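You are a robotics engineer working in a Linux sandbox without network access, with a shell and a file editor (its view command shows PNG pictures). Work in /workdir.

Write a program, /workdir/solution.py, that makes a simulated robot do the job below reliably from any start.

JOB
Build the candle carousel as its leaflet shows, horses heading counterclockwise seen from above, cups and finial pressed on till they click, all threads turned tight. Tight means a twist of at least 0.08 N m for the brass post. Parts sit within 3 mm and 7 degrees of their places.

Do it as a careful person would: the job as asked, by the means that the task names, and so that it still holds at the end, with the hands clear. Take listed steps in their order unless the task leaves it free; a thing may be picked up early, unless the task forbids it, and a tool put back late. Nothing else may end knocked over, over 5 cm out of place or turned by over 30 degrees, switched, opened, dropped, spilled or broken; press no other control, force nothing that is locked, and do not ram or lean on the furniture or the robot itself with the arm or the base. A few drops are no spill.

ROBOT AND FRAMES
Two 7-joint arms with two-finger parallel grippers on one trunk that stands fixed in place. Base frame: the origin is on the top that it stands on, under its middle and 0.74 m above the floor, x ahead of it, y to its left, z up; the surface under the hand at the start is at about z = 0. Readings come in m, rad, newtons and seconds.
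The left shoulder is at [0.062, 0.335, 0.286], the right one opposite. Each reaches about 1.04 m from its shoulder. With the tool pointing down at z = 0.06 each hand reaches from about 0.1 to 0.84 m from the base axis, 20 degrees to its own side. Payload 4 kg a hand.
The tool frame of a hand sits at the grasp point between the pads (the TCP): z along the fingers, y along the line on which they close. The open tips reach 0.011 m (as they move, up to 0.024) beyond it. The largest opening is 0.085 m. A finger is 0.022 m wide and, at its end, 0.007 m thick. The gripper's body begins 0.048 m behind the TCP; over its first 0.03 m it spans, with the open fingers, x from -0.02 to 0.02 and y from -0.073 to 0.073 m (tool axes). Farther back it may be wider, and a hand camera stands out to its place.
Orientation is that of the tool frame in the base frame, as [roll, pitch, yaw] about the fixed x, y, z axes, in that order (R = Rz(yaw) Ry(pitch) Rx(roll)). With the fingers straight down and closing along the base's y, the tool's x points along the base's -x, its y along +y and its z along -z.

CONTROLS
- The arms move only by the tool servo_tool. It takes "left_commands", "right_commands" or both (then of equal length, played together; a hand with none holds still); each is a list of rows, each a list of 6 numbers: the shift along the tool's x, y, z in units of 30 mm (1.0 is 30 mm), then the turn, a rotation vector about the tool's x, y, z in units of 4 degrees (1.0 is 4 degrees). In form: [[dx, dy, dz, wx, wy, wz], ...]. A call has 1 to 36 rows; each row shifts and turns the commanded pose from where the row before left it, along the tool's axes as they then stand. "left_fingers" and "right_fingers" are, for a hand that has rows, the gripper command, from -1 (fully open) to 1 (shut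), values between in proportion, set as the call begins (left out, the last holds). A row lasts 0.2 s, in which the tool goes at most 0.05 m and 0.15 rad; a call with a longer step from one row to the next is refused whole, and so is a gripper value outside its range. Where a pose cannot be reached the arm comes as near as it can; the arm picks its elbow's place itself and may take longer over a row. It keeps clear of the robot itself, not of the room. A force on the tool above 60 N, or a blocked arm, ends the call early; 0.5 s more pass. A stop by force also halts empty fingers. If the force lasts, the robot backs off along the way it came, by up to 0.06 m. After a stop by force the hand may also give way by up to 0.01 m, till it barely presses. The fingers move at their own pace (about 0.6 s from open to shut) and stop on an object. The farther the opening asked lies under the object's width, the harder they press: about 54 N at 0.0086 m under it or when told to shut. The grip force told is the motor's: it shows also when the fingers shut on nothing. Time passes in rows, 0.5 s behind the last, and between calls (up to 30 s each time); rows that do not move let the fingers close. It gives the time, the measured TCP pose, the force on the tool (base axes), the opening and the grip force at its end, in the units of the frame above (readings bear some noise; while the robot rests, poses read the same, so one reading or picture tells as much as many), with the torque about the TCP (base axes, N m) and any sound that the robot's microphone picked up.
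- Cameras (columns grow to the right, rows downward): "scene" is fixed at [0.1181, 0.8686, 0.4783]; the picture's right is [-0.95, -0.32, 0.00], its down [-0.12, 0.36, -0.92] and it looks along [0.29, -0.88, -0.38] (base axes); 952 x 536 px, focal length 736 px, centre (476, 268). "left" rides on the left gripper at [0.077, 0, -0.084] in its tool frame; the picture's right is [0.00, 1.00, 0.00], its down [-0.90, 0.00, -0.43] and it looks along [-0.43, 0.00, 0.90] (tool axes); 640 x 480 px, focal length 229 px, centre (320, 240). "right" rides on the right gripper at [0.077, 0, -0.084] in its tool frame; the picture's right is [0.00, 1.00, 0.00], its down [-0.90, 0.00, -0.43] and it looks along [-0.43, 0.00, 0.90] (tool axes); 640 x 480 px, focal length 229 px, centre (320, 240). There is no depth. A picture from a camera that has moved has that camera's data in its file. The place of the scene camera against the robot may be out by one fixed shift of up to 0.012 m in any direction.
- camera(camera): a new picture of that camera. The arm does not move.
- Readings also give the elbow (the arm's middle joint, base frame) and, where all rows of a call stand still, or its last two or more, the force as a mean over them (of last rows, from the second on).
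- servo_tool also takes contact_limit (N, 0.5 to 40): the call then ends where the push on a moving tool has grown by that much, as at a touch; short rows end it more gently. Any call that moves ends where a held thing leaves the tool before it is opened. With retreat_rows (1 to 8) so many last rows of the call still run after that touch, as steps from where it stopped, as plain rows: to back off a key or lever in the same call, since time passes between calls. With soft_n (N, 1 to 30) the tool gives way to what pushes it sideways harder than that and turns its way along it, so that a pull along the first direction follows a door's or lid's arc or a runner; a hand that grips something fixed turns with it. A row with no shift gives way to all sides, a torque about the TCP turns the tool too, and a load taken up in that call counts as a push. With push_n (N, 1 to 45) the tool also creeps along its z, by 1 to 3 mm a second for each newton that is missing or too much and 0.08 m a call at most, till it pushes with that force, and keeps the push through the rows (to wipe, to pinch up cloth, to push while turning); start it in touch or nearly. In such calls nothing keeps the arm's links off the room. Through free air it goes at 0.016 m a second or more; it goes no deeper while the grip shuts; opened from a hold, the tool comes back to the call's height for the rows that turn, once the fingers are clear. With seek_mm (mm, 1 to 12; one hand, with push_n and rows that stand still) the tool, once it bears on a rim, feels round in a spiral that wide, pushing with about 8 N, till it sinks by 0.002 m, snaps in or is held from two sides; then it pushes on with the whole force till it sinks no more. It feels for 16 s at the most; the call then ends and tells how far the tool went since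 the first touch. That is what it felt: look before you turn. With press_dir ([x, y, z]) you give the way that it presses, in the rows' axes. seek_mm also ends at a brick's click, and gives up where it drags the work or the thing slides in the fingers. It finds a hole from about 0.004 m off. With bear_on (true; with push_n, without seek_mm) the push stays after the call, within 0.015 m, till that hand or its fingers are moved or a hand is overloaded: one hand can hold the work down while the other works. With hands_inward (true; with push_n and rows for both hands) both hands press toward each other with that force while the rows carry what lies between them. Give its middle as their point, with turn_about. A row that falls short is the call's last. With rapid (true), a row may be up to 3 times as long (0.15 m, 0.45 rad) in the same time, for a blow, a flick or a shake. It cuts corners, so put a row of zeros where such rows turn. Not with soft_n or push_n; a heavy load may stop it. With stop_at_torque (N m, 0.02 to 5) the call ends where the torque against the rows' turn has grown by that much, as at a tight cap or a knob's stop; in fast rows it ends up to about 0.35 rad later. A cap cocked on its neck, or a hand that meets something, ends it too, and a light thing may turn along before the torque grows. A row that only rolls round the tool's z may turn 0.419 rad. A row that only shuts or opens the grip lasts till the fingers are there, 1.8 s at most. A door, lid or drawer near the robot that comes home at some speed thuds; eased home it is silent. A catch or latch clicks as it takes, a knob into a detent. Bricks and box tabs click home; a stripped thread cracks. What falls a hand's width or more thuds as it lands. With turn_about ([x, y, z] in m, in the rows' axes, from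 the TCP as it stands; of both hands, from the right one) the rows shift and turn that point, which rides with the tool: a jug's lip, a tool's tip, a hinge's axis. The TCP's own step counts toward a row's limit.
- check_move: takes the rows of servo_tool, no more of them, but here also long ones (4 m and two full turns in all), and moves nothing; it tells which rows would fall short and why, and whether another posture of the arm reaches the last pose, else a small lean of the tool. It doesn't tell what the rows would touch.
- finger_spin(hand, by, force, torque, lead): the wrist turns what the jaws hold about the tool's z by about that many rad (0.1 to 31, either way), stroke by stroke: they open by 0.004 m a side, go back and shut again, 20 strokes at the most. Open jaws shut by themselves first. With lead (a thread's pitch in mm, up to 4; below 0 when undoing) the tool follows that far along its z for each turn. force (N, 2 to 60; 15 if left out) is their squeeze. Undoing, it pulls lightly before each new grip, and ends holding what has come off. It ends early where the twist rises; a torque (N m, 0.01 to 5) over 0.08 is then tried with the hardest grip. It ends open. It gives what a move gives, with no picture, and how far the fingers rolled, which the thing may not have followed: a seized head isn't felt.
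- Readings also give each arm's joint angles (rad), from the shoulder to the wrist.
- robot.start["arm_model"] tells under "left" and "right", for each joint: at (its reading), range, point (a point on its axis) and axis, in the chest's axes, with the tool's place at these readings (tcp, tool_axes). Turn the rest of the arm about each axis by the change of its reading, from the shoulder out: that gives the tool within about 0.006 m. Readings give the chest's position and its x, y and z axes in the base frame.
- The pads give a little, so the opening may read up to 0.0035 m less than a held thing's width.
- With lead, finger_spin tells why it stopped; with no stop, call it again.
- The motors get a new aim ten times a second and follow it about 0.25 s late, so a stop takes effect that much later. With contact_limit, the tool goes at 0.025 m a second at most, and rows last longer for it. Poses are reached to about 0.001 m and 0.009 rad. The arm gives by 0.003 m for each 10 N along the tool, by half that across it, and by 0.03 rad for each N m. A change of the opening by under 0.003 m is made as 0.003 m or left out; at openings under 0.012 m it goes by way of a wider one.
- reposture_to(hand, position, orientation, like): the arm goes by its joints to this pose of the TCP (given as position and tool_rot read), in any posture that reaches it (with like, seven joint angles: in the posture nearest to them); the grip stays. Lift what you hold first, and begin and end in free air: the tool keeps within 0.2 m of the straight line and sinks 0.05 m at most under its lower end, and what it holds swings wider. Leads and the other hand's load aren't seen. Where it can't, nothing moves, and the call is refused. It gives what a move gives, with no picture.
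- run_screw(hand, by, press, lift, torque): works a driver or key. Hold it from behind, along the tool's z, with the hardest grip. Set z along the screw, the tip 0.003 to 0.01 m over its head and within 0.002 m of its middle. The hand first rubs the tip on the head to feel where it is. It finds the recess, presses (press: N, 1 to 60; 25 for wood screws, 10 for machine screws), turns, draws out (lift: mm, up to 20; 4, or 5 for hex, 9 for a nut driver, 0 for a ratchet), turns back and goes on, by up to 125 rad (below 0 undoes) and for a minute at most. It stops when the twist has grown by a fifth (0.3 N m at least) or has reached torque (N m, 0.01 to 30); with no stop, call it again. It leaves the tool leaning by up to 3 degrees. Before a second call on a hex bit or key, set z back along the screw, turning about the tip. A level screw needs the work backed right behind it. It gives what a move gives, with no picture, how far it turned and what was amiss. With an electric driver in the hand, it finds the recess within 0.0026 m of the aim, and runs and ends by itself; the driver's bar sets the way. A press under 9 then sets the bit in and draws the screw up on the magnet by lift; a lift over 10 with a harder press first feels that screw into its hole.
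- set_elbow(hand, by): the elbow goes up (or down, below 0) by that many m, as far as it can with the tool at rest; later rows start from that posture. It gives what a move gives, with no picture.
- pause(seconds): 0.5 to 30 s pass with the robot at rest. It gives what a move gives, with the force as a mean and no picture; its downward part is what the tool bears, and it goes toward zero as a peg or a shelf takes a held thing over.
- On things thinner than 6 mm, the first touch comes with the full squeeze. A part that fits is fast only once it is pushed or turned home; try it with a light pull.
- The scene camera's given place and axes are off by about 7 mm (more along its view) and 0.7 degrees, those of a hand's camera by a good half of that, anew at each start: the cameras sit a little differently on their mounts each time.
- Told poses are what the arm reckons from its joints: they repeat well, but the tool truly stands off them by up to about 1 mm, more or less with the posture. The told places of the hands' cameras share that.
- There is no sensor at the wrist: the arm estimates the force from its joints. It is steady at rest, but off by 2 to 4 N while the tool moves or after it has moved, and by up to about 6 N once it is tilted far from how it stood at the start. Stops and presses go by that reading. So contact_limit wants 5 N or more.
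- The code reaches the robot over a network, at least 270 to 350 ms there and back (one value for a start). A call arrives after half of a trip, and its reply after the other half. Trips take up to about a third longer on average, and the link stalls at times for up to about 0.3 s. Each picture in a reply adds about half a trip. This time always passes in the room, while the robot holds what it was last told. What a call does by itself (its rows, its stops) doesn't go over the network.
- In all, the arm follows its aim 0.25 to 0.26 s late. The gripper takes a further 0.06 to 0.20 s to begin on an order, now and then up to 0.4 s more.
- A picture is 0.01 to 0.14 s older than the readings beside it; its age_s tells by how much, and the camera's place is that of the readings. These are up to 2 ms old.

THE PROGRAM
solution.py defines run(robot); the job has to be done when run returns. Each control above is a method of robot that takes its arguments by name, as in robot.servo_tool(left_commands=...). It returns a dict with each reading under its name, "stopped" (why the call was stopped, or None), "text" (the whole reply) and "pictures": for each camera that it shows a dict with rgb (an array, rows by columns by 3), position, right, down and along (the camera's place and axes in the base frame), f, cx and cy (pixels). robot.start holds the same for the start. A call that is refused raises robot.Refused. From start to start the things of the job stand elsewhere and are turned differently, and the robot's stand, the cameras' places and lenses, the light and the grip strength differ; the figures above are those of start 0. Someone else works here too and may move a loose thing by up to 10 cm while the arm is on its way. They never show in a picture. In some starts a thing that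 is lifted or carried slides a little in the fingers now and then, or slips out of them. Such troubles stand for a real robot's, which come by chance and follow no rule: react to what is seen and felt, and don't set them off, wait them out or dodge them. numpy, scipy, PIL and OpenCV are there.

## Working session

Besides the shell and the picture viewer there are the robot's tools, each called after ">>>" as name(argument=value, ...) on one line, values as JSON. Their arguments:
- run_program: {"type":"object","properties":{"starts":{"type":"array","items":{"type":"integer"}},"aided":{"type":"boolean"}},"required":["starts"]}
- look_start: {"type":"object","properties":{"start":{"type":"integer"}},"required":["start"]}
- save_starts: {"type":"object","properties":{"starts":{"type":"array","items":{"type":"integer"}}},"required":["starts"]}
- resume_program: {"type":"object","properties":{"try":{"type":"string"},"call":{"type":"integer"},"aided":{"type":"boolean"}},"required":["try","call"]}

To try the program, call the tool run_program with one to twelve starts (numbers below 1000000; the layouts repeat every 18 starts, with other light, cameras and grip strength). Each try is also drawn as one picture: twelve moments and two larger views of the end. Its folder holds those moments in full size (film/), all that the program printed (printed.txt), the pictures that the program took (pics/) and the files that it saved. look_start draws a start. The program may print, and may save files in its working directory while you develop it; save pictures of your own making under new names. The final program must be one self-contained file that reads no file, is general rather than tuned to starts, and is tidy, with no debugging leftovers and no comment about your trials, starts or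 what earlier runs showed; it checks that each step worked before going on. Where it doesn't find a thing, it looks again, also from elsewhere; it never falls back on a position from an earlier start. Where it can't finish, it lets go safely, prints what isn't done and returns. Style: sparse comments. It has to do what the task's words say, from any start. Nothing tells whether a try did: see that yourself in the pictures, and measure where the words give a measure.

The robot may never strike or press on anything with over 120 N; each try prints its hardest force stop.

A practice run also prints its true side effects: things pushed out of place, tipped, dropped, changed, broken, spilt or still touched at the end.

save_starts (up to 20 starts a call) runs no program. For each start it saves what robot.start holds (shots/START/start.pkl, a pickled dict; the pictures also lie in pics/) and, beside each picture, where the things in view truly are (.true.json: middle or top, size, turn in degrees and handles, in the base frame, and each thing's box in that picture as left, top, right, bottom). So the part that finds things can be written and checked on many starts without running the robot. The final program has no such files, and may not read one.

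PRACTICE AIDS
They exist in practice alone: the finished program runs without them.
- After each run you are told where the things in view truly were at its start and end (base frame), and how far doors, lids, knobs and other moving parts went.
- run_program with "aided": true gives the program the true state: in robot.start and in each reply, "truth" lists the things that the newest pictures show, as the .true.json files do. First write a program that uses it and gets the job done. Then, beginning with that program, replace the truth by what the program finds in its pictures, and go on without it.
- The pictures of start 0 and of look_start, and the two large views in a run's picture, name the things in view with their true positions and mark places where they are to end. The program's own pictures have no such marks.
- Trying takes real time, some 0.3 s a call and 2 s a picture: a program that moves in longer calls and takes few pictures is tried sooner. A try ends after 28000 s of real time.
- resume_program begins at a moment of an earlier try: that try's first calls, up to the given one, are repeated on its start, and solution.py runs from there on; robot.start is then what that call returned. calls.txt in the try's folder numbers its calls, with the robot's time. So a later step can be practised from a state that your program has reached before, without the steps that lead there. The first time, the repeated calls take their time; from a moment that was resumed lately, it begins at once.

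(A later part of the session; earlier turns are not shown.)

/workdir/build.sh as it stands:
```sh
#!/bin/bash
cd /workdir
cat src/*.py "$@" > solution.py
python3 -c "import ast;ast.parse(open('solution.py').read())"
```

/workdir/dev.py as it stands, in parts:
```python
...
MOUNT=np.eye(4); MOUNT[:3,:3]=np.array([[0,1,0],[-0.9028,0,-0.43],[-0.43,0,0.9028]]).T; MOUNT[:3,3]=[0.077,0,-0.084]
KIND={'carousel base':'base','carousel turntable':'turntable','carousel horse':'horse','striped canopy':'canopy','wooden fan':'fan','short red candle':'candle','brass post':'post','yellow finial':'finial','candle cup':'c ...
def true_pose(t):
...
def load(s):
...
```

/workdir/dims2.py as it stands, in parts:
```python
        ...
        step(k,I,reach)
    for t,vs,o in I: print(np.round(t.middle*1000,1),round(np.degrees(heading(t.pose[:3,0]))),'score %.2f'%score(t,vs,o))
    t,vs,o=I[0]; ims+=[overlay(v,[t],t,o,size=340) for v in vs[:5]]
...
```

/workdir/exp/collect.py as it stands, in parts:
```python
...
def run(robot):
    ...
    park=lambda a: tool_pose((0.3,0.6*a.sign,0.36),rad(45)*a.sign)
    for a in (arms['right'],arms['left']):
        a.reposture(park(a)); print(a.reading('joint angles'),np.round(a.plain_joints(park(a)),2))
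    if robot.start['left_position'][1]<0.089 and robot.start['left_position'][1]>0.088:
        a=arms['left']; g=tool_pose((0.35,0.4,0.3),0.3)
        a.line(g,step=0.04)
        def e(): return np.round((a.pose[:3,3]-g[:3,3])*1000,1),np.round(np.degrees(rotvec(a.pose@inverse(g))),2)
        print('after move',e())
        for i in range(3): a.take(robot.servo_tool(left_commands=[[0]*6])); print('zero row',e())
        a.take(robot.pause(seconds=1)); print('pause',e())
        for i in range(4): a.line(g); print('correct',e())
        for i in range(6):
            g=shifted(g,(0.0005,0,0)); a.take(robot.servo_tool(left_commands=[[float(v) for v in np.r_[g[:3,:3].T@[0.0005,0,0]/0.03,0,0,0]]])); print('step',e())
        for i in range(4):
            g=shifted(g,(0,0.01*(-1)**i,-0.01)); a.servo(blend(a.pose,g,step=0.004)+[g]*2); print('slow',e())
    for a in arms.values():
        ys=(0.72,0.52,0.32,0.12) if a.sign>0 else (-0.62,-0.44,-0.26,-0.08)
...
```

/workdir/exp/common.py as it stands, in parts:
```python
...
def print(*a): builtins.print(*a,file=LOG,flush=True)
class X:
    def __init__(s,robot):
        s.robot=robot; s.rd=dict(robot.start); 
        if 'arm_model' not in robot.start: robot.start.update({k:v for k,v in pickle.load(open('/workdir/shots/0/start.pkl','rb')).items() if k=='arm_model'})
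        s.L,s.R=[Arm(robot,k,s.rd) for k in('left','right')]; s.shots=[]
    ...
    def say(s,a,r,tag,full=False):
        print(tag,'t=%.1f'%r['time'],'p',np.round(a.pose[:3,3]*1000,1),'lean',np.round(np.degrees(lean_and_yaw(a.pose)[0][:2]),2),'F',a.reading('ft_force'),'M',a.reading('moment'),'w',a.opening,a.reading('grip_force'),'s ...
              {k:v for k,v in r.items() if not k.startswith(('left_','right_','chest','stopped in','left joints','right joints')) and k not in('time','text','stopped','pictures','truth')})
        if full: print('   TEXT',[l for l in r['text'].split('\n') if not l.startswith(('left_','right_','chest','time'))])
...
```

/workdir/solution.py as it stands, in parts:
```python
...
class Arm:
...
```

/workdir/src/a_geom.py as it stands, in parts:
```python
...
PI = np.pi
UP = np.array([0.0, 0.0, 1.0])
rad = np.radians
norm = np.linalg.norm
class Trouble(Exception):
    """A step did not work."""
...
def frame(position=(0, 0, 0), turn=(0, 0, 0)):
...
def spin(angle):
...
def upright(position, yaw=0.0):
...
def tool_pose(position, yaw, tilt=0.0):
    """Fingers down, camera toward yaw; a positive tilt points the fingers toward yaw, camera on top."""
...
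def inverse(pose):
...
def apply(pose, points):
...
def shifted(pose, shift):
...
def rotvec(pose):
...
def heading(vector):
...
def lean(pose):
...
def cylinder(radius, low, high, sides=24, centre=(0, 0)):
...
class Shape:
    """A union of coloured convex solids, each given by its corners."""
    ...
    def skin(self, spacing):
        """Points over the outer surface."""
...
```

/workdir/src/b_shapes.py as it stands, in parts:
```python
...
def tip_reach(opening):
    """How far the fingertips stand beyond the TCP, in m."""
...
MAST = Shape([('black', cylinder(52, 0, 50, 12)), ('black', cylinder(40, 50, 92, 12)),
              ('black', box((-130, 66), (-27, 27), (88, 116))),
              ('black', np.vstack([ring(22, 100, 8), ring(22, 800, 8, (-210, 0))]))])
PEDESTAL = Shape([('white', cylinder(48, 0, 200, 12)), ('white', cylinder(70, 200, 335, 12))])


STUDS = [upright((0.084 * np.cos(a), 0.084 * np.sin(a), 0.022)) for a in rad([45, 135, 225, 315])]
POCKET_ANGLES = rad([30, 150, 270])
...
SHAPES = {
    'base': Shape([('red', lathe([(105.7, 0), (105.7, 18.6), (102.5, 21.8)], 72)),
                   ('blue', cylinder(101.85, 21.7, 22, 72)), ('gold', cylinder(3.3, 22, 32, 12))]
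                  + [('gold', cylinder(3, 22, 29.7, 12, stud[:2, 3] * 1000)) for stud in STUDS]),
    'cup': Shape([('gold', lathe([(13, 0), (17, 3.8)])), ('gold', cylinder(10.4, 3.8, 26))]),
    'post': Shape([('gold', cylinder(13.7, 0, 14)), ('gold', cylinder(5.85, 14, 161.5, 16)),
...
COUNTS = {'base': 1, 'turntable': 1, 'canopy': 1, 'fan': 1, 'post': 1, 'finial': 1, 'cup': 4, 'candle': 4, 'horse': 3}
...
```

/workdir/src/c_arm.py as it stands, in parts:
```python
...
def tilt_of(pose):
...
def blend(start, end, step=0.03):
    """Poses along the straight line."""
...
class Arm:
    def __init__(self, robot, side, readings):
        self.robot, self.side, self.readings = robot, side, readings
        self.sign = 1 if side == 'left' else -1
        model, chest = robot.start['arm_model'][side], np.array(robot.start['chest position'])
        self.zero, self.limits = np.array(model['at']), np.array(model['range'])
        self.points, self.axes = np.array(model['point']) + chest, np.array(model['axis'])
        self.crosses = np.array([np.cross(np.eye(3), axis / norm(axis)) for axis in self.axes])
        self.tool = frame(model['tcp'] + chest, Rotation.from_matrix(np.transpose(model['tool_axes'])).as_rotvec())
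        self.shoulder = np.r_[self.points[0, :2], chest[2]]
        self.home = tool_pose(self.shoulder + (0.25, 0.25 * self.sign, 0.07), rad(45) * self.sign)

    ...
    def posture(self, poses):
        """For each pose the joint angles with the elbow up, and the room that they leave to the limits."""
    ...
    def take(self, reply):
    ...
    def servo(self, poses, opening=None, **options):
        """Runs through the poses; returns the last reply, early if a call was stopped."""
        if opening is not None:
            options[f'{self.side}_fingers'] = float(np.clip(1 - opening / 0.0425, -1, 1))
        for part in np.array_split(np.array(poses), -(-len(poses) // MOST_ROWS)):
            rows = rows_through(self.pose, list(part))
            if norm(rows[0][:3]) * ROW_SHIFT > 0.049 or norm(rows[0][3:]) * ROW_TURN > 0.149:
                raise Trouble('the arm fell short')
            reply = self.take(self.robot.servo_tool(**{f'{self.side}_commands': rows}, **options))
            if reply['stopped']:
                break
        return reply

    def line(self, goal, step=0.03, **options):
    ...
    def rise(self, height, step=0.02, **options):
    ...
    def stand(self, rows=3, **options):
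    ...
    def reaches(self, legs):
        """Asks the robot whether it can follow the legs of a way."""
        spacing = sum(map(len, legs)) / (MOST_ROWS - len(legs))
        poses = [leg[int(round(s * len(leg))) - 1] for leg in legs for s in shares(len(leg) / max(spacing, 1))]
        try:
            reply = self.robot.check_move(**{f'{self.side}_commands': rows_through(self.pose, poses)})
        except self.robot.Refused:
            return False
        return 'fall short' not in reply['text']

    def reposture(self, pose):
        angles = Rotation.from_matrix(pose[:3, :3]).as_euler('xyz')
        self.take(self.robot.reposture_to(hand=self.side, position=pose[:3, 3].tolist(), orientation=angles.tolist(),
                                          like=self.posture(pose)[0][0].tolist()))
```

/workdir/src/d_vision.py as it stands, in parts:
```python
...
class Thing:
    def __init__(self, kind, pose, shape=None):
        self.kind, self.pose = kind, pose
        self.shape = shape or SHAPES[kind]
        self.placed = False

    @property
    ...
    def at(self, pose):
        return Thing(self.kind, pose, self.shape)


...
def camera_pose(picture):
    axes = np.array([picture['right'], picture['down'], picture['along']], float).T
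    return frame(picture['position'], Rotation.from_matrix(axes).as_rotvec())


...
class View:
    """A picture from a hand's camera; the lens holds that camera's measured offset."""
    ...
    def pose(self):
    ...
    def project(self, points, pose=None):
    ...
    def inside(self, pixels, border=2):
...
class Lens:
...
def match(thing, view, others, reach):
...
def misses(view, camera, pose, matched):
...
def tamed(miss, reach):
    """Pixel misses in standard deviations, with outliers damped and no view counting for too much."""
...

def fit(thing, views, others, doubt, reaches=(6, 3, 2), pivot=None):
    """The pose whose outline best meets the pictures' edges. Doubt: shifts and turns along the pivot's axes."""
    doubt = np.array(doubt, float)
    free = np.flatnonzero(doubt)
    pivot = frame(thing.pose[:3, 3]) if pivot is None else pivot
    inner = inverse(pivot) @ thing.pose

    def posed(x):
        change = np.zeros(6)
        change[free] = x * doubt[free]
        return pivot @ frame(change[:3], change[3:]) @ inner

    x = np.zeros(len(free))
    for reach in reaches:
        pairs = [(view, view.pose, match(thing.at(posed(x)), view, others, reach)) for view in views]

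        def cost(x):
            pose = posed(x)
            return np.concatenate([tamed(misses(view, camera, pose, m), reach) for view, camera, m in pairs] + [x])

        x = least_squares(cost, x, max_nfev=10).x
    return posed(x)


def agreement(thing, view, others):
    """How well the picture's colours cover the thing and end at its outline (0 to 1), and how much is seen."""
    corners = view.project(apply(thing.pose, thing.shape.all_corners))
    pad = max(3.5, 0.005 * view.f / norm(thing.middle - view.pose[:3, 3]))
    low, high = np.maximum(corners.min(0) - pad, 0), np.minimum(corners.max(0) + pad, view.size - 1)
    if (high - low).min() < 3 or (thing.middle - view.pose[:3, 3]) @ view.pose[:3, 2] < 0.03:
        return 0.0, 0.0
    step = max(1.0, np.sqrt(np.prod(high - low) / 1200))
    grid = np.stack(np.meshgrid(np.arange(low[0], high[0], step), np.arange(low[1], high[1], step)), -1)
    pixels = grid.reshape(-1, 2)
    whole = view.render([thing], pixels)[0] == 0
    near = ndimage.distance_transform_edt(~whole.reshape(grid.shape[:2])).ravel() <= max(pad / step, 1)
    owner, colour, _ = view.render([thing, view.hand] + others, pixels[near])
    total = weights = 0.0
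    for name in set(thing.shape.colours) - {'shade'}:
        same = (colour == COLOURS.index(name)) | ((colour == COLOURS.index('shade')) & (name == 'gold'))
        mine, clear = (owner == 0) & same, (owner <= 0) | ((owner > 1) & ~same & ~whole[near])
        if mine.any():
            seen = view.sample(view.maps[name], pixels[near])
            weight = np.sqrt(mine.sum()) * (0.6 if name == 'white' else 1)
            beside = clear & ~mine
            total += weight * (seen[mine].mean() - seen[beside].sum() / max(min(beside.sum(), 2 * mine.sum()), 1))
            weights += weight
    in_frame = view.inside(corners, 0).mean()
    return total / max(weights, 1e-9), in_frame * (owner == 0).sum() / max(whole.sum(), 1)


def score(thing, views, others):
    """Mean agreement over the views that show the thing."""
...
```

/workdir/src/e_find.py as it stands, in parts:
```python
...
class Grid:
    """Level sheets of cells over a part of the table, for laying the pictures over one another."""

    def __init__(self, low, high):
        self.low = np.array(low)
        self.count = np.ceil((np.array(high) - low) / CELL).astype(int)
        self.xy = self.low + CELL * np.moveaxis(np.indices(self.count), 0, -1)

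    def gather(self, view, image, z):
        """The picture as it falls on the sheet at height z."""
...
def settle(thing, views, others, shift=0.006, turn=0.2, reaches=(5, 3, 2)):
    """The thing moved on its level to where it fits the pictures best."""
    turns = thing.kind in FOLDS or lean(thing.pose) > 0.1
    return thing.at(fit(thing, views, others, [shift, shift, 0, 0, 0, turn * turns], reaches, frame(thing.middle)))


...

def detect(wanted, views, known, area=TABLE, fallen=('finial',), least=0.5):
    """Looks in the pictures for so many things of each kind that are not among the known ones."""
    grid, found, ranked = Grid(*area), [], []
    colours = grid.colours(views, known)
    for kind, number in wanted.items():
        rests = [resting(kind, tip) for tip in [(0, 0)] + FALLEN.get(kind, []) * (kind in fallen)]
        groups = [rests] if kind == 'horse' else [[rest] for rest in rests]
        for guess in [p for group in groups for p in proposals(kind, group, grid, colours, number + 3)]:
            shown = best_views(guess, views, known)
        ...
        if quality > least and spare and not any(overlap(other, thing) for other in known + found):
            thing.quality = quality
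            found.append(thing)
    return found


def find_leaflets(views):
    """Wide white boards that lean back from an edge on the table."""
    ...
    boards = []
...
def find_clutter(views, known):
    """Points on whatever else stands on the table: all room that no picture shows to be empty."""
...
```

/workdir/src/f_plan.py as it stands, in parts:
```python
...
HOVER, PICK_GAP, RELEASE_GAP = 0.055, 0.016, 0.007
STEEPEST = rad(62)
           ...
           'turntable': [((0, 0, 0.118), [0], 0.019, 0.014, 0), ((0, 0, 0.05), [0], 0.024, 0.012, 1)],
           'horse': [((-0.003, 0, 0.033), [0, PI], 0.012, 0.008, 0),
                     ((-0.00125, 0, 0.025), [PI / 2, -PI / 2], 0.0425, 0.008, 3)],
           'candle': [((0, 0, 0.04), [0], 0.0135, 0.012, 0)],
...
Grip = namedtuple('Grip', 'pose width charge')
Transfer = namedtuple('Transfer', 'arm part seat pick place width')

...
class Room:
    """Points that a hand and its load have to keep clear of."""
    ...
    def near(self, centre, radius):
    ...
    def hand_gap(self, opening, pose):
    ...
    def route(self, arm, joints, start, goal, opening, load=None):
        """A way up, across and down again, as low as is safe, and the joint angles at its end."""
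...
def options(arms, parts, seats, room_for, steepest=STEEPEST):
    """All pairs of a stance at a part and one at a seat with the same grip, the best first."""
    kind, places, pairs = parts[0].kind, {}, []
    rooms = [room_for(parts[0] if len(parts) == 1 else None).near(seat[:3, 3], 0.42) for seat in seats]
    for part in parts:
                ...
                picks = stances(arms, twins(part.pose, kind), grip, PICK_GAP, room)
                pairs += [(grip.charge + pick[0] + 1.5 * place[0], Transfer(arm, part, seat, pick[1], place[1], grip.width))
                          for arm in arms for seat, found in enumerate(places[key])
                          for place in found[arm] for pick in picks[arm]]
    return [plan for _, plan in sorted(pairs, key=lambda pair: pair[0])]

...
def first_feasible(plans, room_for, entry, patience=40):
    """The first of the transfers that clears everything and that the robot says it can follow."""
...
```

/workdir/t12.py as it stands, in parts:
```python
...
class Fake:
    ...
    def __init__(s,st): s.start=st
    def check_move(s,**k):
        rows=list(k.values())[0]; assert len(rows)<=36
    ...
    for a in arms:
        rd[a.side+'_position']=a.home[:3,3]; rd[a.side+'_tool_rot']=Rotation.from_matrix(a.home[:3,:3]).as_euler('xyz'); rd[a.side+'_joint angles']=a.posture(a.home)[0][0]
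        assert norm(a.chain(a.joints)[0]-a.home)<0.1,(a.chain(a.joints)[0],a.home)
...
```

```bash
cd /workdir && export OMP_NUM_THREADS=1 OPENBLAS_NUM_THREADS=1 && cat > t13.py <<'EOF'
from dev import *
T=Thing('turntable',frame((0,0,.036))); P=Thing('post',frame((0,0,.022)))
seats=[T.pose@spin(a)@upright((.0391,0,.004),PI/2) for a in POCKET_ANGLES]
H=[Thing('horse',s) for s in seats[1:]]
R=[Room(np.vstack([apply(T.pose,T.shape.skin(.002)),P.points])),Room(np.vstack([h.points for h in H]))]
for yaw,name,PP in((0,'behind',[(-.008,.035),(-.010,.036),(-.012,.036),(-.010,.038),(-.013,.038),(-.006,.040)]),(PI,'front',[(.004,.036),(.007,.037),(.009,.040),(.009,.036),(.011,.042)])):
    for x,z in PP:
        row=[]
        for t in(20,25,30,35,40,45,50):
            g=seats[0]@tool_pose((x,0,z),yaw,rad(t))@frame((0,0,.008-tip_reach(.012)))
            row.append('%d:'%t+'/'.join('%.0f'%(1000*min(r.hand_gap(o,g) for o in(.012,.019))) for r in R))
        print(x,z,name[:6],*row)
EOF
python3 t13.py; python3 - <<'EOF'
import glob
print(sorted(glob.glob('/workdir/runs/015_start0/pics/*'))[-8:])
EOF
```

```text
-0.008 0.035 behind 20:-4/7 25:-2/5 30:1/4 35:3/3 40:3/1 45:3/1 50:3/-0
-0.01 0.036 behind 20:-3/8 25:-0/6 30:2/5 35:3/4 40:3/3 45:3/1 50:3/0
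-0.012 0.036 behind 20:-1/8 25:1/7 30:3/6 35:3/5 40:3/4 45:3/2 50:3/2
-0.01 0.038 behind 20:-3/10 25:-0/8 30:2/6 35:3/5 40:3/4 45:3/3 50:3/2
-0.013 0.038 behind 20:-1/10 25:2/8 30:3/7 35:3/6 40:3/5 45:3/3 50:3/2
-0.006 0.04 behind 20:-6/10 25:-3/8 30:-0/7 35:1/5 40:3/4 45:3/2 50:3/1
0.004 0.036 front 20:-7/19 25:-4/16 30:-2/14 35:-0/12 40:2/10 45:3/9 50:3/6
0.007 0.037 front 20:-5/19 25:-2/17 30:0/15 35:2/13 40:3/11 45:3/9 50:3/7
0.009 0.04 front 20:-4/18 25:-1/17 30:1/17 35:3/16 40:3/14 45:3/12 50:3/10
0.009 0.036 front 20:-4/17 25:-1/17 30:1/15 35:3/13 40:3/11 45:3/9 50:3/7
0.011 0.042 front 20:-2/17 25:1/17 30:3/17 35:3/16 40:3/15 45:3/13 50:3/11
['/workdir/runs/015_start0/pics/076_left.json', '/workdir/runs/015_start0/pics/076_left.png', '/workdir/runs/015_start0/pics/079_left.json', '/workdir/runs/015_start0/pics/079_left.png', '/workdir/runs/015_start0/pics/084_left.json', '/workdir/runs/015_start0/pics/084_left.png', '/workdir/runs/015_start0/pics/089_left.json', '/workdir/runs/015_start0/pics/089_left.png']
```

```bash
cd /workdir && python3 - <<'EOF'
s=open('/workdir/src/f_plan.py').read()
s=s.replace("""[((-0.003, 0, 0.033), [0, PI], 0.012, 0.008, 0),
""","""[((-0.011, 0, 0.037), [0, PI], 0.012, 0.009, 0), ((0.008, 0, 0.039), [0, PI], 0.012, 0.009, 0),
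""")
s=s.replace("'arm part seat pick place width'","'charge arm part seat pick place width'")
s=s.replace("""                pairs += [(grip.charge + pick[0] + 1.5 * place[0], Transfer(arm, part, seat, pick[1], place[1], grip.width))
""","""                pairs += [Transfer(grip.charge + pick[0] + 1.5 * place[0], arm, part, seat, pick[1], place[1], grip.width)
""")
s=s.replace("return [plan for _, plan in sorted(pairs, key=lambda pair: pair[0])]","return sorted(pairs, key=lambda plan: plan.charge)")
s=s.replace("rooms = [room_for(parts[0] if len(parts) == 1 else None).near(seat[:3, 3], 0.42) for seat in seats]",
"others = room_for(parts[0] if len({part.original for part in parts}) == 1 else None)\n    rooms = [others.near(seat[:3, 3], 0.42) for seat in seats]")
open('/workdir/src/f_plan.py','w').write(s)

s=open('/workdir/src/d_vision.py').read()
s=s.replace('''    def __init__(self, kind, pose, shape=None):
        self.kind, self.pose = kind, pose
        self.shape = shape or SHAPES[kind]
        self.placed = False
''','''    def __init__(self, kind, pose, shape=None, original=None):
        self.kind, self.pose = kind, pose
        self.shape = shape or SHAPES[kind]
        self.original = original or self
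        self.placed = False
''').replace("return Thing(self.kind, pose, self.shape)\n","return Thing(self.kind, pose, self.shape, self.original)\n")
a=s.index('def fit('); b=s.index('def agreement')
s=s[:a]+'''def fit(things, views, others, doubt, pivot, reaches=(6, 3, 2)):
    """The motion that best lays the things' outlines on the pictures' edges. Doubt: along the pivot's axes."""
    doubt = np.array(doubt, float)
    free = np.flatnonzero(doubt)

    def motion(x):
        change = np.zeros(6)
        change[free] = x * doubt[free]
        return pivot @ frame(change[:3], change[3:]) @ inverse(pivot)

    x = np.zeros(len(free))
    for reach in reaches:
        moved = [thing.at(motion(x) @ thing.pose) for thing in things]
        pairs = [(view, view.pose, thing.pose, match(mine, view, others + [t for t in moved if t is not mine], reach))
                 for thing, mine in zip(things, moved) for view in views]

        def cost(x):
            move = motion(x)
            return np.concatenate([tamed(misses(view, camera, move @ pose, m), reach)
                                   for view, camera, pose, m in pairs] + [x])

        x = least_squares(cost, x, max_nfev=10).x
    return motion(x)


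'''+s[b:]
open('/workdir/src/d_vision.py','w').write(s)

s=open('/workdir/src/e_find.py').read()
s=s.replace("    return thing.at(fit(thing, views, others, [shift, shift, 0, 0, 0, turn * turns], reaches, frame(thing.middle)))",
"    doubt = [shift, shift, 0, 0, 0, turn * turns]\n    return thing.at(fit([thing], views, others, doubt, frame(thing.middle), reaches) @ thing.pose)")
s=s.replace("            thing.quality = quality\n            found.append(thing)","            found.append(Thing(thing.kind, thing.pose))")
s=s.replace("fallen=('finial',), least=0.5","fallen=('finial',), least=0.42")
open('/workdir/src/e_find.py','w').write(s)
EOF
cat > src/g_scene.py <<'EOF'


# ---------------------------------------------------------------- keeping track of the table

LARGE = ('base', 'turntable', 'canopy', 'fan', 'post', 'block')
# Where each hand takes its pictures: x, y, yaw and tilt.
SURVEY = {'left': [(0.47, y, 0, 0) for y in (0.72, 0.52, 0.32, 0.12)] + [(0.13, -0.05, -0.5, 0)]
          + [(0.24, y, 0, 0) for y in (0.12, 0.32, 0.52, 0.72)],
          'right': [(0.47, y, 0, 0) for y in (-0.62, -0.44, -0.26, -0.08)] + [(0.13, 0.1, 0.5, 0)]
          + [(0.24, y, 0, 0) for y in (-0.08, -0.26, -0.44, -0.62)]}


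class Scene:
    def __init__(self, robot):
        self.robot = robot
        readings = dict(robot.start)
        self.arms = [Arm(robot, side, readings) for side in ('left', 'right')]
        self.lenses = {arm: Lens(inverse(arm.pose) @ camera_pose(robot.start['pictures'][arm.side])) for arm in self.arms}
        feet = [frame((*arm.shoulder[:2], 0)) for arm in self.arms]
        self.fixed = [Thing('mast', np.eye(4), MAST)] + [Thing('pedestal', foot, PEDESTAL) for foot in feet]
        self.upper_arms = {arm: Thing('arm', foot, UPPER_ARM_AT_REST) for arm, foot in zip(self.arms, feet)}
        self.things, self.clutter = [], np.zeros((0, 3))

    def all_but(self, *things):
        originals = [thing.original for thing in things if thing]
        return [thing for thing in self.fixed + self.things if thing not in originals]

    def of_kind(self, kind, placed):
        return [thing for thing in self.things if thing.kind == kind and thing.placed == placed]

    @property
    def base(self):
        return next((thing for thing in self.things if thing.kind == 'base'), None)

    def missing(self, kinds):
        counts = Counter({kind: COUNTS.get(kind, 1) for kind in kinds})
        return counts - Counter(thing.kind for thing in self.things)

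    def room_for(self, part, arm=None):
        idle = [thing for other, thing in self.upper_arms.items() if arm and other is not arm]
        return Room(np.vstack([self.clutter] + [thing.points for thing in self.all_but(part) + idle]))

    def look(self, arm):
        return View(self.robot.camera(camera=arm.side)['pictures'][arm.side], self.lenses[arm], arm.opening)

    def travel(self, arm, goal, opening=None, load=None):
        """Moves the hand through free air; False if there is no way."""
        width = arm.opening if opening is None else max(opening, arm.opening)
        path, _ = self.room_for(load, arm).route(arm, arm.joints, arm.pose, goal, width, load)
        if not path:
            return False
        reply = arm.servo(path + path[-1:], opening)
        if reply['stopped']:
            raise Trouble(reply['stopped'])
        return norm(arm.pose[:3, 3] - goal[:3, 3]) < 0.006

    def park(self, arm):
        if norm(arm.pose - arm.home) > 0.03 and not self.travel(arm, arm.home):
            arm.rise(max(arm.home[2, 3] - arm.pose[2, 3], 0))
        if np.abs(arm.joints - arm.posture(arm.home)[0][0]).max() > 0.3:
            arm.reposture(arm.home)

    def tour(self, arm, poses):
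        views = [self.look(arm) for pose in poses if arm.posture(pose)[1][0] > 0 and self.travel(arm, pose, 0.085)]
        self.park(arm)
        return views

    def survey(self):
        return [view for arm in self.arms for view in self.tour(
            arm, [tool_pose((x, y, 0.3), yaw, tilt) for x, y, yaw, tilt in SURVEY[arm.side]])]

    def calibrate(self, arm, views):
        out = (self.base.middle - arm.shoulder)[:2]
        spot = arm.shoulder[:2] + out * min(1, 0.66 / norm(out))
        stops = [(-2.2, 0.2), (-0.75, 0.2), (0.75, 0.2), (2.2, 0.2), (1.5, 0.13), (0, 0.13), (-1.5, 0.13)]
        close = self.tour(arm, [tool_pose((*spot, z), heading(out) + yaw) for yaw, z in stops])
        lens, base = self.lenses[arm], self.base
        mine = [view for view in views if view.lens is lens and view.inside(view.project(base.middle), 20)]
        calibrate(lens, mine + close, base, self.all_but(base))
        return close

    def explore(self):
        for arm in self.arms[::-1]:
            arm.rise(max(arm.home[2, 3] - arm.pose[2, 3], 0))
            arm.reposture(arm.home)
        views = self.survey()
        self.fixed += find_leaflets(views)
        self.things = detect(self.missing(LARGE), views, self.fixed, least=0.3)
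        if not self.base:
            raise Trouble('the base is not in sight')
        for arm in self.arms:
            views += self.calibrate(arm, views)
        self.things = []
        for kinds in (LARGE, COUNTS):
            self.things += detect(self.missing(kinds), views, self.all_but())
        self.clutter = find_clutter(views, self.all_but())
EOF
cat > src/h_task.py <<'EOF'


# ---------------------------------------------------------------- building

ORDER = ('cup', 'post', 'turntable', 'horse', 'candle', 'canopy', 'fan', 'finial')
# Height of a seated part's foot, and how far above that it first meets what it goes on.
SEATS = {'cup': (0.022, 0.008), 'post': (0.022, 0.010), 'turntable': (0.036, 0.158), 'horse': (0.040, 0.0075),
         'candle': (0.032, 0.016), 'canopy': (0.1045, 0.0895), 'fan': (0.1465, 0.0475), 'finial': (0.1835, 0.0105)}
POCKET_RADIUS = 0.0391


class Builder(Scene):
    def __init__(self, robot):
        super().__init__(robot)
        self.holder = self.load = None

    def seats(self, kind):
        if kind == 'horse':
            turntable = self.of_kind('turntable', True)[0].pose
            poses = [turntable @ spin(angle) @ upright((POCKET_RADIUS, 0, 0), PI / 2) for angle in POCKET_ANGLES]
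        else:
            poses = [self.base.pose @ stud for stud in STUDS] if COUNTS[kind] == 4 else [self.base.pose]
        return [shifted(pose, UP * (SEATS[kind][0] - pose[2, 3])) for pose in poses]

    def free_seats(self, kind):
        return [seat for seat in self.seats(kind)
                if all(norm((seat - part.pose)[:2, 3]) > 0.02 for part in self.of_kind(kind, True))]

    def aim(self, arm, goal, point=(0, 0, 0)):
        """Goes to the pose, then shifts till that point of the tool is where it should be."""
        arm.servo(blend(arm.pose, goal, 0.015) + [goal])
        for _ in range(3):
            miss = apply(goal, point) - apply(arm.pose, point)
            if norm(miss * (1, 1, 0.3)) < 0.0004:
                break
            arm.line(shifted(arm.pose, miss))

    def fetch(self, plan):
        arm, part = plan.arm, plan.part
        if not self.travel(arm, shifted(plan.pick, UP * HOVER), plan.width + PICK_GAP):
            raise Trouble(f'no way to the {part.kind}')
        grip, view, others = inverse(part.pose) @ plan.pick, self.look(arm), self.all_but(part)
        seen = settle(part, [view], others, 0.004, 0.1, (8, 4, 2))
        if score(seen, [view], others) < 0.42:
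            raise Trouble(f'the {part.kind} is not where it was')
        part.pose = seen.pose
        pick = part.pose @ grip
        arm.line(shifted(pick, UP * 0.004), 0.006, contact_limit=9)
        if arm.pose[2, 3] > pick[2, 3] + 0.007:
            raise Trouble(f'the hand met something over the {part.kind}')
        self.aim(arm, pick)
        self.holder = arm
        arm.stand(opening=plan.width - 0.0086)
        if abs(arm.opening - plan.width) > 0.0035:
            raise Trouble(f'the {part.kind} is not in the fingers')
        held = inverse(arm.pose) @ part.pose
        self.load = part.at(shifted(held, (0, -held[1, 3] + (inverse(grip))[1, 3], 0)))
        self.reference = self.seen_in_hand(self.look(arm))
        self.check(arm.rise(HOVER, 0.015))

    def check(self, reply):
        if reply['stopped']:
            raise Trouble(reply['stopped'])

    def seen_in_hand(self, view):
        tool = self.holder.pose
        part = self.load.at(tool @ self.load.pose)
        doubt = [0.003, 0.0005, 0.003, 0, 0.06, 0]
        move = fit([part], [view], self.all_but(part), doubt, tool @ frame((0, 0, 0.012)), (8, 4, 2))
        return inverse(tool) @ move @ part.pose

    def sight_work(self, view, kind):
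        """Measures anew where the base, and for a horse the turntable, stands."""
        work = [thing for thing in self.things if thing.placed or thing.kind == 'base']
        others = self.all_but(self.load, *work) + [self.load.at(self.holder.pose @ self.load.pose)]
        rigid = [thing for thing in work if thing.kind in ('base', 'cup', 'post')]
        rest = [thing for thing in work if thing not in rigid]
        move = fit(rigid, [view], others + rest, [0.004, 0.004, 0, 0, 0, 0.05], self.base.pose, (8, 4, 2))
        for thing in work:
            thing.pose = move @ thing.pose
        if kind == 'horse':
            move = fit(rest, [view], others + rigid, [0.001, 0.001, 0, 0, 0, 0.1], self.base.pose, (8, 4, 2))
            for thing in rest:
                thing.pose = move @ thing.pose
        if score(self.base, [view], others + [thing for thing in work if thing is not self.base]) < 0.5:
            raise Trouble('the base is not where it was')

    def height(self, seat):
        return (self.holder.pose @ self.load.pose)[2, 3] - seat[2, 3]

    def press(self, force, **options):
        arm = self.holder
        return arm.stand(5, push_n=force, press_dir=(-arm.pose[2, :3]).tolist(), **options)

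    def insert(self, seat, slack):
        """Lowers the load on to its seat, feeling for the way in wherever it lands on a rim."""
        arm = self.holder
        for _ in range(3):
            arm.rise(-self.height(seat) - 0.004, 0.004 if self.height(seat) > 0.03 else 0.002, contact_limit=6)
            if self.height(seat) < slack:
                return
            self.press(8, seek_mm=3)
        raise Trouble(f'the {self.load.kind} does not go in')

    def click_home(self):
        for force in (25, 35, 45):
            if 'snap' in str(self.press(force).get('heard')):
                return
        raise Trouble(f'the {self.load.kind} did not click')

    def screw_tight(self):
        arm = self.holder
        for _ in range(4):
            reply = arm.take(self.robot.finger_spin(hand=arm.side, by=12, force=20, torque=0.13, lead=1))
            if 'torque asked' in str(reply['stopped']):
                return
        raise Trouble('the post did not come tight')

    def release(self, width, rise):
        arm, part = self.holder, self.load.original
        arm.rise(0.0, 0.002)
        part.pose = arm.pose @ self.load.pose
        arm.stand(opening=width + RELEASE_GAP)
        self.holder = self.load = None
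        arm.rise(rise, 0.012)

    def deliver(self, plan, seat):
        arm, kind = plan.arm, plan.part.kind
        entry = SEATS[kind][1]
        if not self.travel(arm, shifted(plan.place, UP * (entry + 0.015)), load=self.load):
            raise Trouble(f'no way for the {kind}')
        view = self.look(arm)
        self.sight_work(view, kind)
        now = self.seen_in_hand(view)
        self.slip = now @ inverse(self.reference)
        seat = min(self.seats(kind), key=lambda pose: norm((pose - seat)[:2, 3]))
        if kind != 'horse':
            seat = upright(seat[:3, 3], 0) @ frame(turn=rotvec(arm.pose @ self.load.pose) * UP)
        goal = seat @ inverse(self.load.pose)
        self.aim(arm, shifted(goal, UP * (entry + 0.004)), self.load.pose[:3, 3])
        self.insert(seat, {'cup': 0.004, 'post': 0.0065, 'finial': 0.005}.get(kind, 0.003))
        if kind in ('cup', 'finial'):
            self.click_home()
        if kind == 'post':
            self.screw_tight()
        self.release(plan.width, HOVER)
        plan.part.pose, plan.part.placed = seat, True
        self.look(arm)

    def mount(self, kind):
        parts, seats = self.of_kind(kind, False), self.free_seats(kind)
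        plans = options(self.arms, parts, seats, self.room_for, 0.05 if kind == 'post' else STEEPEST)
        plan = first_feasible(plans, self.room_for, SEATS[kind][1])
        if plan is None:
            raise Trouble('no plan')
        self.fetch(plan)
        self.deliver(plan, seats[plan.seat])
        self.park(plan.arm)

    def build(self):
        for kind in ORDER:
            while self.free_seats(kind):
                self.mount(kind)


def run(robot):
    builder = Builder(robot)
    builder.explore()
    builder.build()
EOF
python3 - <<'EOF'
s=open('/workdir/src/b_shapes.py').read()
s=s.replace("cylinder(70, 200, 335, 12))])\n\n","cylinder(70, 200, 335, 12))])\nUPPER_ARM_AT_REST = Shape([('white', cylinder(65, 335, 750, 12))])\n")
open('/workdir/src/b_shapes.py','w').write(s)
EOF
cat > exp/debug.py <<'EOF'


import builtins, pickle, time as _time, traceback, os, glob
LOG = open('log.txt', 'w')
np.set_printoptions(suppress=True, linewidth=220)
def log(*a): builtins.print(*a, file=LOG, flush=True)
def mm(v): return np.round(np.asarray(v) * 1000, 1)
def brief(p): return f'{mm(p[:3,3])} yaw {np.degrees(heading(p[:3,0])):.1f} lean {np.degrees(lean(p)):.1f}'
NAMES = {'carousel base':'base','carousel turntable':'turntable','carousel horse':'horse','striped canopy':'canopy','wooden fan':'fan','short red candle':'candle','brass post':'post','yellow finial':'finial','candle cup':'cup'}
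class Proxy:
    def __init__(s, robot, n=0):
        s.r, s.start, s.Refused, s.n, s.truth, s.b = robot, robot.start, robot.Refused, n, None, None
    def __getattr__(s, name):
        def call(**k):
            s.n += 1
            try: r = getattr(s.r, name)(**k)
            except s.Refused as e:
                log(f'  #{s.n} {name} REFUSED {e}'); raise
            if name == 'camera':
                s.truth = r.get('truth'); log(f'  #{s.n} camera {k["camera"]}'); return r
            if name == 'check_move':
                if 'fall short' in r['text']: log(f'  #{s.n} check', r['text'][:230].replace('\n', ' '))
                return r
            side = k.get('hand') or ('left' if 'left_commands' in k else 'right')
            o = {a: (len(b) if a.endswith('commands') else np.round(b, 3).tolist()) for a, b in k.items() if a not in ('hand', 'press_dir', 'like', 'orientation', 'position')}
            x = {a: b for a, b in r.items() if not a.startswith(('left_', 'right_', 'chest', 'stopped', 'left joints', 'right joints')) and a not in ('time', 'text', 'pictures', 'truth')}
            log(f'  #{s.n} {name[:5]}', ' '.join(f'{a.replace("_commands","").replace("left_","").replace("right_","")}={b}' for a, b in o.items()), f't{r["time"]:.0f}', mm(r[side + '_position']), 'F', np.round(r[side + '_ft_force']), f'w{r[side + "_width"]*1000:.1f}', (r['stopped'] or '')[:70], str(x)[:260] if x else '')
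            return r
        return call
def truth_of(b, part):
    T = [t for t in (b.robot.truth or []) if NAMES.get(t['name']) == part.kind]
    if not T: return ''
    t = min(T, key=lambda t: norm(t['centre'] - part.middle))
    return f"TRUTH {mm(t['centre'])} z {t['foot_top_z']} yaw {t['yaw']} tilt {t['tilt']} (mine {mm(part.middle)})"
def hook(cls, name, before=None, after=None):
    f = getattr(cls, name)
    def g(self, *a, **k):
        if before: before(self, *a, **k)
        r = f(self, *a, **k)
        if after: after(self, r, *a, **k)
        return r
    setattr(cls, name, g)
def save_state(b):
    pickle.dump(dict(start={k: v for k, v in b.robot.start.items() if k in ('arm_model', 'chest position')}, things=[(t.kind, t.pose, t.placed) for t in b.things],
                     leaflets=[(t.pose, t.shape.all_corners) for t in b.fixed if t.kind == 'leaflet'], clutter=b.clutter.astype(np.float16), readings={k: v for k, v in b.arms[0].readings.items() if k.startswith(('left_', 'right_'))},
                     lenses=[(b.lenses[a].mount, b.lenses[a].offset) for a in b.arms]), open(f'state{b.robot.n}.pkl', 'wb'))
def load_state(robot, path):
    S = pickle.load(open(path, 'rb')); robot.start.update(S['start'])
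    for k, v in S['readings'].items(): robot.start.setdefault(k, v)
    robot.start['pictures'] = pickle.load(open('/workdir/shots/0/start.pkl', 'rb'))['pictures']
    b = Builder(robot)
    for k, p, placed in S['things']: b.things.append(Thing(k, p)); b.things[-1].placed = placed
    b.fixed += [Thing('leaflet', p, Shape([('paper', c)], 1)) for p, c in S['leaflets']]; b.clutter = S['clutter'].astype(float)
    for a, (m, o) in zip(b.arms, S['lenses']): b.lenses[a].mount, b.lenses[a].offset = m, o
    return b
T0 = _time.time()
def on_mount(b, kind): log(f'== {kind} state{b.robot.n} real {_time.time()-T0:.0f}'); save_state(b)
hook(Builder, 'mount', on_mount)
hook(Builder, 'fetch', lambda b, p: log(f' plan {p.arm.side} charge {p.charge:.2f} part {brief(p.part.pose)} tilts {np.degrees(tilt_of(p.pick)):.0f}/{np.degrees(tilt_of(p.place)):.0f} cam {p.pick[2,0]:.1f} w {p.width}'),
     lambda b, r, p: log(' fetched', brief(p.part.pose), truth_of(b, p.part)))
hook(Builder, 'seen_in_hand', None, lambda b, r, v: log(' in hand: d', mm((r - b.load.pose)[:3, 3]), np.round(np.degrees(rotvec(r @ inverse(b.load.pose))), 1), 'score %.2f' % score(b.load.at(b.holder.pose @ r), [v], b.all_but(b.load)), truth_of(b, b.load.at(b.holder.pose @ b.load.pose))))
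hook(Builder, 'sight_work', None, lambda b, r, v, k: log(' base', brief(b.base.pose), truth_of(b, b.base), *[brief(t.pose) + truth_of(b, t) for t in b.of_kind('turntable', True) if k == 'horse']))
hook(Builder, 'insert', lambda b, seat, s: log(' insert at', brief(seat), 'foot', brief(b.holder.pose @ b.load.pose)), lambda b, r, seat, s: log(' inserted, foot', brief(b.holder.pose @ b.load.pose)))
hook(Builder, 'deliver', None, lambda b, r, p, s: log(' placed', truth_of(b, p.part)))
hook(Scene, 'explore', None, lambda b, r: log(' found', [(t.kind, np.round(t.pose[:2, 3], 3).tolist()) for t in b.things], [(mm(l.offset[:3, 3]), np.round(np.degrees(rotvec(l.offset)), 2)) for l in b.lenses.values()]))
_run = run
def run(robot):
    try:
        if 'arm_model' in robot.start and robot.start.get('time', 0) < 0.5: _run(Proxy(robot))
        else:
            path = open('/workdir/resume.txt').read().strip()
            load_state(Proxy(robot, int(path.split('state')[-1][:-4])), path).build()
    except Exception: log(traceback.format_exc()); builtins.print('CRASH', traceback.format_exc()[-200:])
    log('end real %.0f' % (_time.time() - T0))
EOF
./build.sh exp/debug.py
```

```text
(no output)
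```

>>> run_program(starts=[2], aided=true)

```text
start 2: the program ran to its end; ended at 304 s after 128 calls; force stops 0; side effects: none; picture: runs/016_start2/film.png
truly, at the start (base frame, m): carousel base middle [0.333, 0.07, 0.016], turned -90.0 degrees; carousel turntable middle [0.309, 0.297, 0.067], turned 74.0 degrees; carousel horse middle [0.185, 0.218, 0.029], turned -170.0 degrees; carousel horse middle [0.116, 0.247, 0.029], turned 75.0 degrees; carousel horse middle [0.306, 0.46, 0.029], turned -118.0 degrees; striped canopy middle [0.483, 0.25, 0.021], turned -90.0 degrees; wooden fan middle [0.433, -0.155, 0.013], turned -80.0 degrees; short red candle middle [0.19, 0.003, 0.027], turned -160.0 degrees; short red candle middle [0.204, -0.285, 0.027], turned -155.0 degrees; short red candle middle [0.194, -0.065, 0.027], turned 177.0 degrees; brass post middle [0.53, 0.394, 0.086], turned 17.0 degrees; yellow finial middle [0.492, 0.141, 0.012], turned -76.0 degrees; candle cup middle [0.102, 0.052, 0.013], turned -37.0 degrees; candle cup middle [0.218, -0.13, 0.013], turned -11.0 degrees; candle cup middle [0.069, -0.184, 0.013], turned 152.0 degrees; candle cup middle [0.135, -0.147, 0.013], turned -106.0 degrees
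truly, at the end (base frame, m): carousel base middle [0.333, 0.073, 0.016], turned -90.0 degrees; carousel turntable middle [0.309, 0.297, 0.067], turned 74.0 degrees; carousel horse middle [0.185, 0.218, 0.029], turned -170.0 degrees; carousel horse middle [0.116, 0.247, 0.029], turned 75.0 degrees; carousel horse middle [0.306, 0.46, 0.029], turned -118.0 degrees; striped canopy middle [0.483, 0.25, 0.021], turned -90.0 degrees; wooden fan middle [0.433, -0.155, 0.013], turned -80.0 degrees; short red candle middle [0.19, 0.003, 0.027], turned -160.0 degrees; short red candle middle [0.167, 0.107, 0.027], turned -87.0 degrees; short red candle middle [0.204, -0.285, 0.027], turned -155.0 degrees; short red candle middle [0.194, -0.065, 0.027], turned 177.0 degrees; brass post middle [0.53, 0.394, 0.086], turned 17.0 degrees; yellow finial middle [0.492, 0.141, 0.012], turned -76.0 degrees; candle cup middle [0.102, 0.052, 0.013], turned -37.0 degrees; candle cup middle [0.229, -0.08, 0.013], turned -11.0 degrees; candle cup middle [0.393, 0.133, 0.035], turned 137.0 degrees
CRASH n.py", line 1379, in g
    r = f(self, *a, **k)
  File "solution.py", line 1226, in fetch
    raise Trouble(f'the {part.kind} is not in the fingers')
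<run_path>.Trouble: the cup is not in the fingers
```

```bash
cd /workdir && cut -c1-260 runs/016_start2/log.txt | grep -v "camera" | sed -n '1,200p' | tail -n +36 | head -70; wc -l runs/016_start2/calls.txt; tail -3 runs/016_start2/calls.txt | cut -c1-200; cat runs/016_start2/printed.txt | head
```

```text
  #62 servo right=13 fingers=-1.0 t148 [332.5  70.3 199.3] F [ 0. -0. -1.] w85.3  
  #64 servo right=14 fingers=-1.0 t152 [332.9  70.  200.6] F [-0.  0.  1.] w85.3  
  #66 servo right=12 fingers=-1.0 t155 [331.9  70.5 199.7] F [-0.  0. -0.] w85.3  
  #68 servo right=10 fingers=-1.0 t159 [331.8  68.7 129.4] F [0. 0. 1.] w85.3  
  #70 servo right=17 fingers=-1.0 t164 [332.6  71.1 130.4] F [ 0.  1. -0.] w85.3  
  #72 servo right=17 fingers=-1.0 t168 [331.7  69.5 129.4] F [1. 0. 0.] w85.3  
  #74 servo right=28 t175 [ 312.  -580.2  356. ] F [-0. -0. -0.] w85.3  
 found [('turntable', [0.309, 0.297]), ('base', [0.334, 0.07]), ('post', [0.53, 0.393]), ('block', [0.297, -0.164]), ('canopy', [0.482, 0.25]), ('fan', [0.432, -0.155]), ('candle', [0.167, 0.107]), ('cup', [0.07, -0.184]), ('candle', [0.191, 0.003]), ('cup', [
== cup state74 real 109
 plan left charge 0.27 part [  69.6 -184.     0. ] yaw 0.0 lean 0.0 tilts 0/0 cam 0.0 w 0.0208
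  #76 servo left=23 fingers=0.134 t201 [406.   34.9 428.8] F [-0.  2.  0.] w36.7  
  #77 servo left=22 fingers=0.134 t206 [  70.3 -183.3   88.9] F [0. 1. 1.] w36.7  
  #79 servo left=9 contact_limit=9 t209 [  68.1 -183.7   38.7] F [0. 1. 1.] w36.7  
  #80 servo left=2 t210 [  66.8 -184.5   34.9] F [0. 1. 0.] w36.7  
  #81 servo left=1 t211 [  67.8 -183.5   34.8] F [-0.  1.  0.] w36.7  
  #82 servo left=3 fingers=0.713 t213 [  67.7 -183.4   34.9] F [-0.  1.  0.] w20.8  
 in hand: d [-0.1  0.2 -0.6] [ 0.  -1.8  0. ] score 0.75 TRUTH [  68. -184.   13.] z [0.0, 0.026] yaw 152.0 tilt 0 (mine [  67.6 -183.5   13. ])
  #84 servo left=4 t216 [  68.1 -182.7   89.6] F [-0. -0. -0.] w20.8  
 fetched [  67.7 -183.7    0. ] yaw 0.0 lean 0.0 TRUTH [  68. -184.   13.] z [0.0, 0.026] yaw 152.0 tilt 0 (mine [  67.7 -183.7   13. ])
  #85 servo left=22 t221 [393.3 129.3  80. ] F [0. 1. 0.] w20.8  
 base [332.4  69.9  -0. ] yaw 0.3 lean 0.0 TRUTH [333.  70.  16.] z [0.0, 0.032] yaw -90.0 tilt 0 (mine [332.4  69.9  16. ])
 in hand: d [-1.8  0.2  1.5] [-0.  -0.9 -0. ] score 0.78 TRUTH [394. 129.  58.] z [0.045, 0.071] yaw 137.0 tilt 0 (mine [393.3 129.2  58.1])
  #87 servo left=2 t223 [390.9 129.5  68.7] F [0. 1. 1.] w20.8  
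  #88 servo left=1 t224 [392.1 129.4  69.2] F [0. 1. 0.] w20.8  
  #89 servo left=1 t225 [392.  129.3  69.1] F [0. 1. 0.] w20.8  
  #90 servo left=1 t226 [391.1 130.   69.1] F [1. 1. 0.] w20.8  
 insert at [391.5 129.6  22. ] yaw -14.9 lean 0.0 foot [390.9 130.1  34.2] yaw -15.0 lean 0.3
  #91 servo left=9 contact_limit=6 t228 [391.9 129.4  58.6] F [0. 1. 2.] w20.8 stopped in row 8 (left hand): the force on the tool changed by as much 
 inserted, foot [391.7 129.5  23.7] yaw -15.0 lean 0.3
  #92 servo left=5 push_n=25 t230 [392.4 129.2  58. ] F [-4.  3. 24.] w20.8  
  #93 servo left=5 push_n=35 t232 [393.  130.4  55. ] F [-5.  5. 34.] w20.8  {'heard': 'snap'}
  #94 servo left=1 t233 [393.1 130.4  55. ] F [-5.  5. 35.] w20.8  
  #95 servo left=3 fingers=0.346 t235 [392.  130.2  56.1] F [0. 0. 0.] w27.5  
  #96 servo left=5 t237 [392.1 130.   96.2] F [0. 1. 0.] w27.5  
 placed TRUTH [392. 132.  35.] z [0.022, 0.048] yaw 138.0 tilt 0 (mine [391.5 129.6  35. ])
  #98 servo left=20 t242 [310.8 578.6 358.8] F [1. 0. 0.] w27.5  
== cup state98 real 163
 plan left charge 0.27 part [ 136.8 -146.9    0. ] yaw 0.0 lean 0.0 tilts 0/0 cam 0.0 w 0.0208
  #100 servo left=31 fingers=0.134 t252 [ 136.9 -147.2   89.4] F [-0.  1.  2.] w36.7  
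  #102 servo left=9 contact_limit=9 t255 [ 134.3 -146.1   38.8] F [ 0. -0.  2.] w36.7  
  #103 servo left=2 t256 [ 134.3 -146.9   34.5] F [-0. -0.  1.] w36.7  
  #104 servo left=3 fingers=0.713 t258 [ 134.2 -146.8   34.5] F [-0.  0.  1.] w20.5  
 in hand: d [ 0.8  0.3 -1.3] [ 0.  -1.5 -0. ] score 0.73 TRUTH [ 218. -130.   13.] z [0.0, 0.026] yaw -11.0 tilt 0 (mine [ 134.1 -146.6   13. ])
  #106 servo left=4 t260 [ 134.8 -146.2   89.2] F [-0.  0.  0.] w20.5  
 fetched [ 134.1 -146.8    0. ] yaw 0.0 lean 0.0 TRUTH [ 218. -130.   13.] z [0.0, 0.026] yaw -11.0 tilt 0 (mine [ 134.1 -146.8   13. ])
  #107 servo left=11 t263 [272.8  10.2  79. ] F [ 0.  0. -0.] w20.5  
 base [332.8  71.5  -0. ] yaw 0.8 lean 0.0 TRUTH [334.  71.  16.] z [0.0, 0.032] yaw -89.0 tilt 0 (mine [332.8  71.5  16. ])
 in hand: d [-1.1 -0.1  1.7] [ 0.  -0.1 -0. ] score 0.73 TRUTH [ 218. -130.   13.] z [0.0, 0.026] yaw -11.0 tilt 0 (mine [272.8  10.1  57.5])
  #109 servo left=2 t265 [274.1  10.3  68.6] F [0. 1. 0.] w20.5  
  #110 servo left=1 t266 [275.   11.4  68.8] F [-0.  0. -0.] w20.5  
  #111 servo left=1 t267 [274.1  11.2  68.7] F [ 0.  0. -0.] w20.5  
 insert at [274.3  11.3  22. ] yaw 15.5 lean 0.0 foot [274.1  11.4  34.2] yaw 15.5 lean 0.2
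  #112 servo left=9 contact_limit=6 t270 [273.8  11.   58.1] F [1. 1. 2.] w20.5 stopped in row 8 (left hand): the force on the tool changed by as much 
 inserted, foot [273.8  11.2  23.6] yaw 15.5 lean 0.1
  #113 servo left=5 push_n=25 t272 [274.1  10.6  57.8] F [-1.  4. 25.] w20.5  
  #114 servo left=5 push_n=35 t273 [273.8  10.5  55.9] F [-5.  6. 34.] w20.5  {'heard': 'snap'}
  #115 servo left=1 t274 [273.9  10.5  55.9] F [-5.  6. 34.] w20.5  
  #116 servo left=3 fingers=0.346 t277 [273.6  11.4  56. ] F [1. 0. 0.] w27.3  
  #117 servo left=5 t279 [273.6  11.3  97. ] F [-0.  0. -1.] w27.3  
 placed TRUTH [ 218. -130.   13.] z [0.0, 0.026] yaw -11.0 tilt 0 (mine [274.3  11.3  35. ])
  #119 servo left=27 t286 [309.1 579.5 356.6] F [-1.  0. -0.] w27.3  
== cup state119 real 205
 plan left charge 0.27 part [ 218.7 -129.4    0. ] yaw 0.0 lean 0.0 tilts 0/0 cam 0.0 w 0.0208
  #121 servo left=31 fingers=0.134 t294 [ 222.2 -130.6   89.2] F [-0. -0.  1.] w37.3  
  #123 servo left=9 contact_limit=9 t298 [ 217.4 -128.8   39. ] F [-1.  1.  2.] w37.3  
  #124 servo left=2 t299 [ 216.9 -130.    34.8] F [-1.  1.  2.] w37.3  
  #125 servo left=1 t300 [ 217.1 -128.9   35.3] F [-1.  0.  1.] w37.3  
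  #126 servo left=1 t301 [ 216.9 -128.6   33.9] F [-1.  0.  1.] w37.3  
  #127 servo left=1 t302 [ 216.3 -129.5   35.2] F [-1.  1.  0.] w37.3  
  #128 servo left=3 fingers=0.713 t304 [ 216.4 -129.5   35.1] F [-1.  1.  1.] w12.4  
128 runs/016_start2/calls.txt
126 301.1 s servo_tool
127 302.1 s servo_tool
128 303.9 s servo_tool
CRASH n.py", line 1379, in g
    r = f(self, *a, **k)
  File "solution.py", line 1226, in fetch
    raise Trouble(f'the {part.kind} is not in the fingers')
<run_path>.Trouble: the cup is not in the fingers
```

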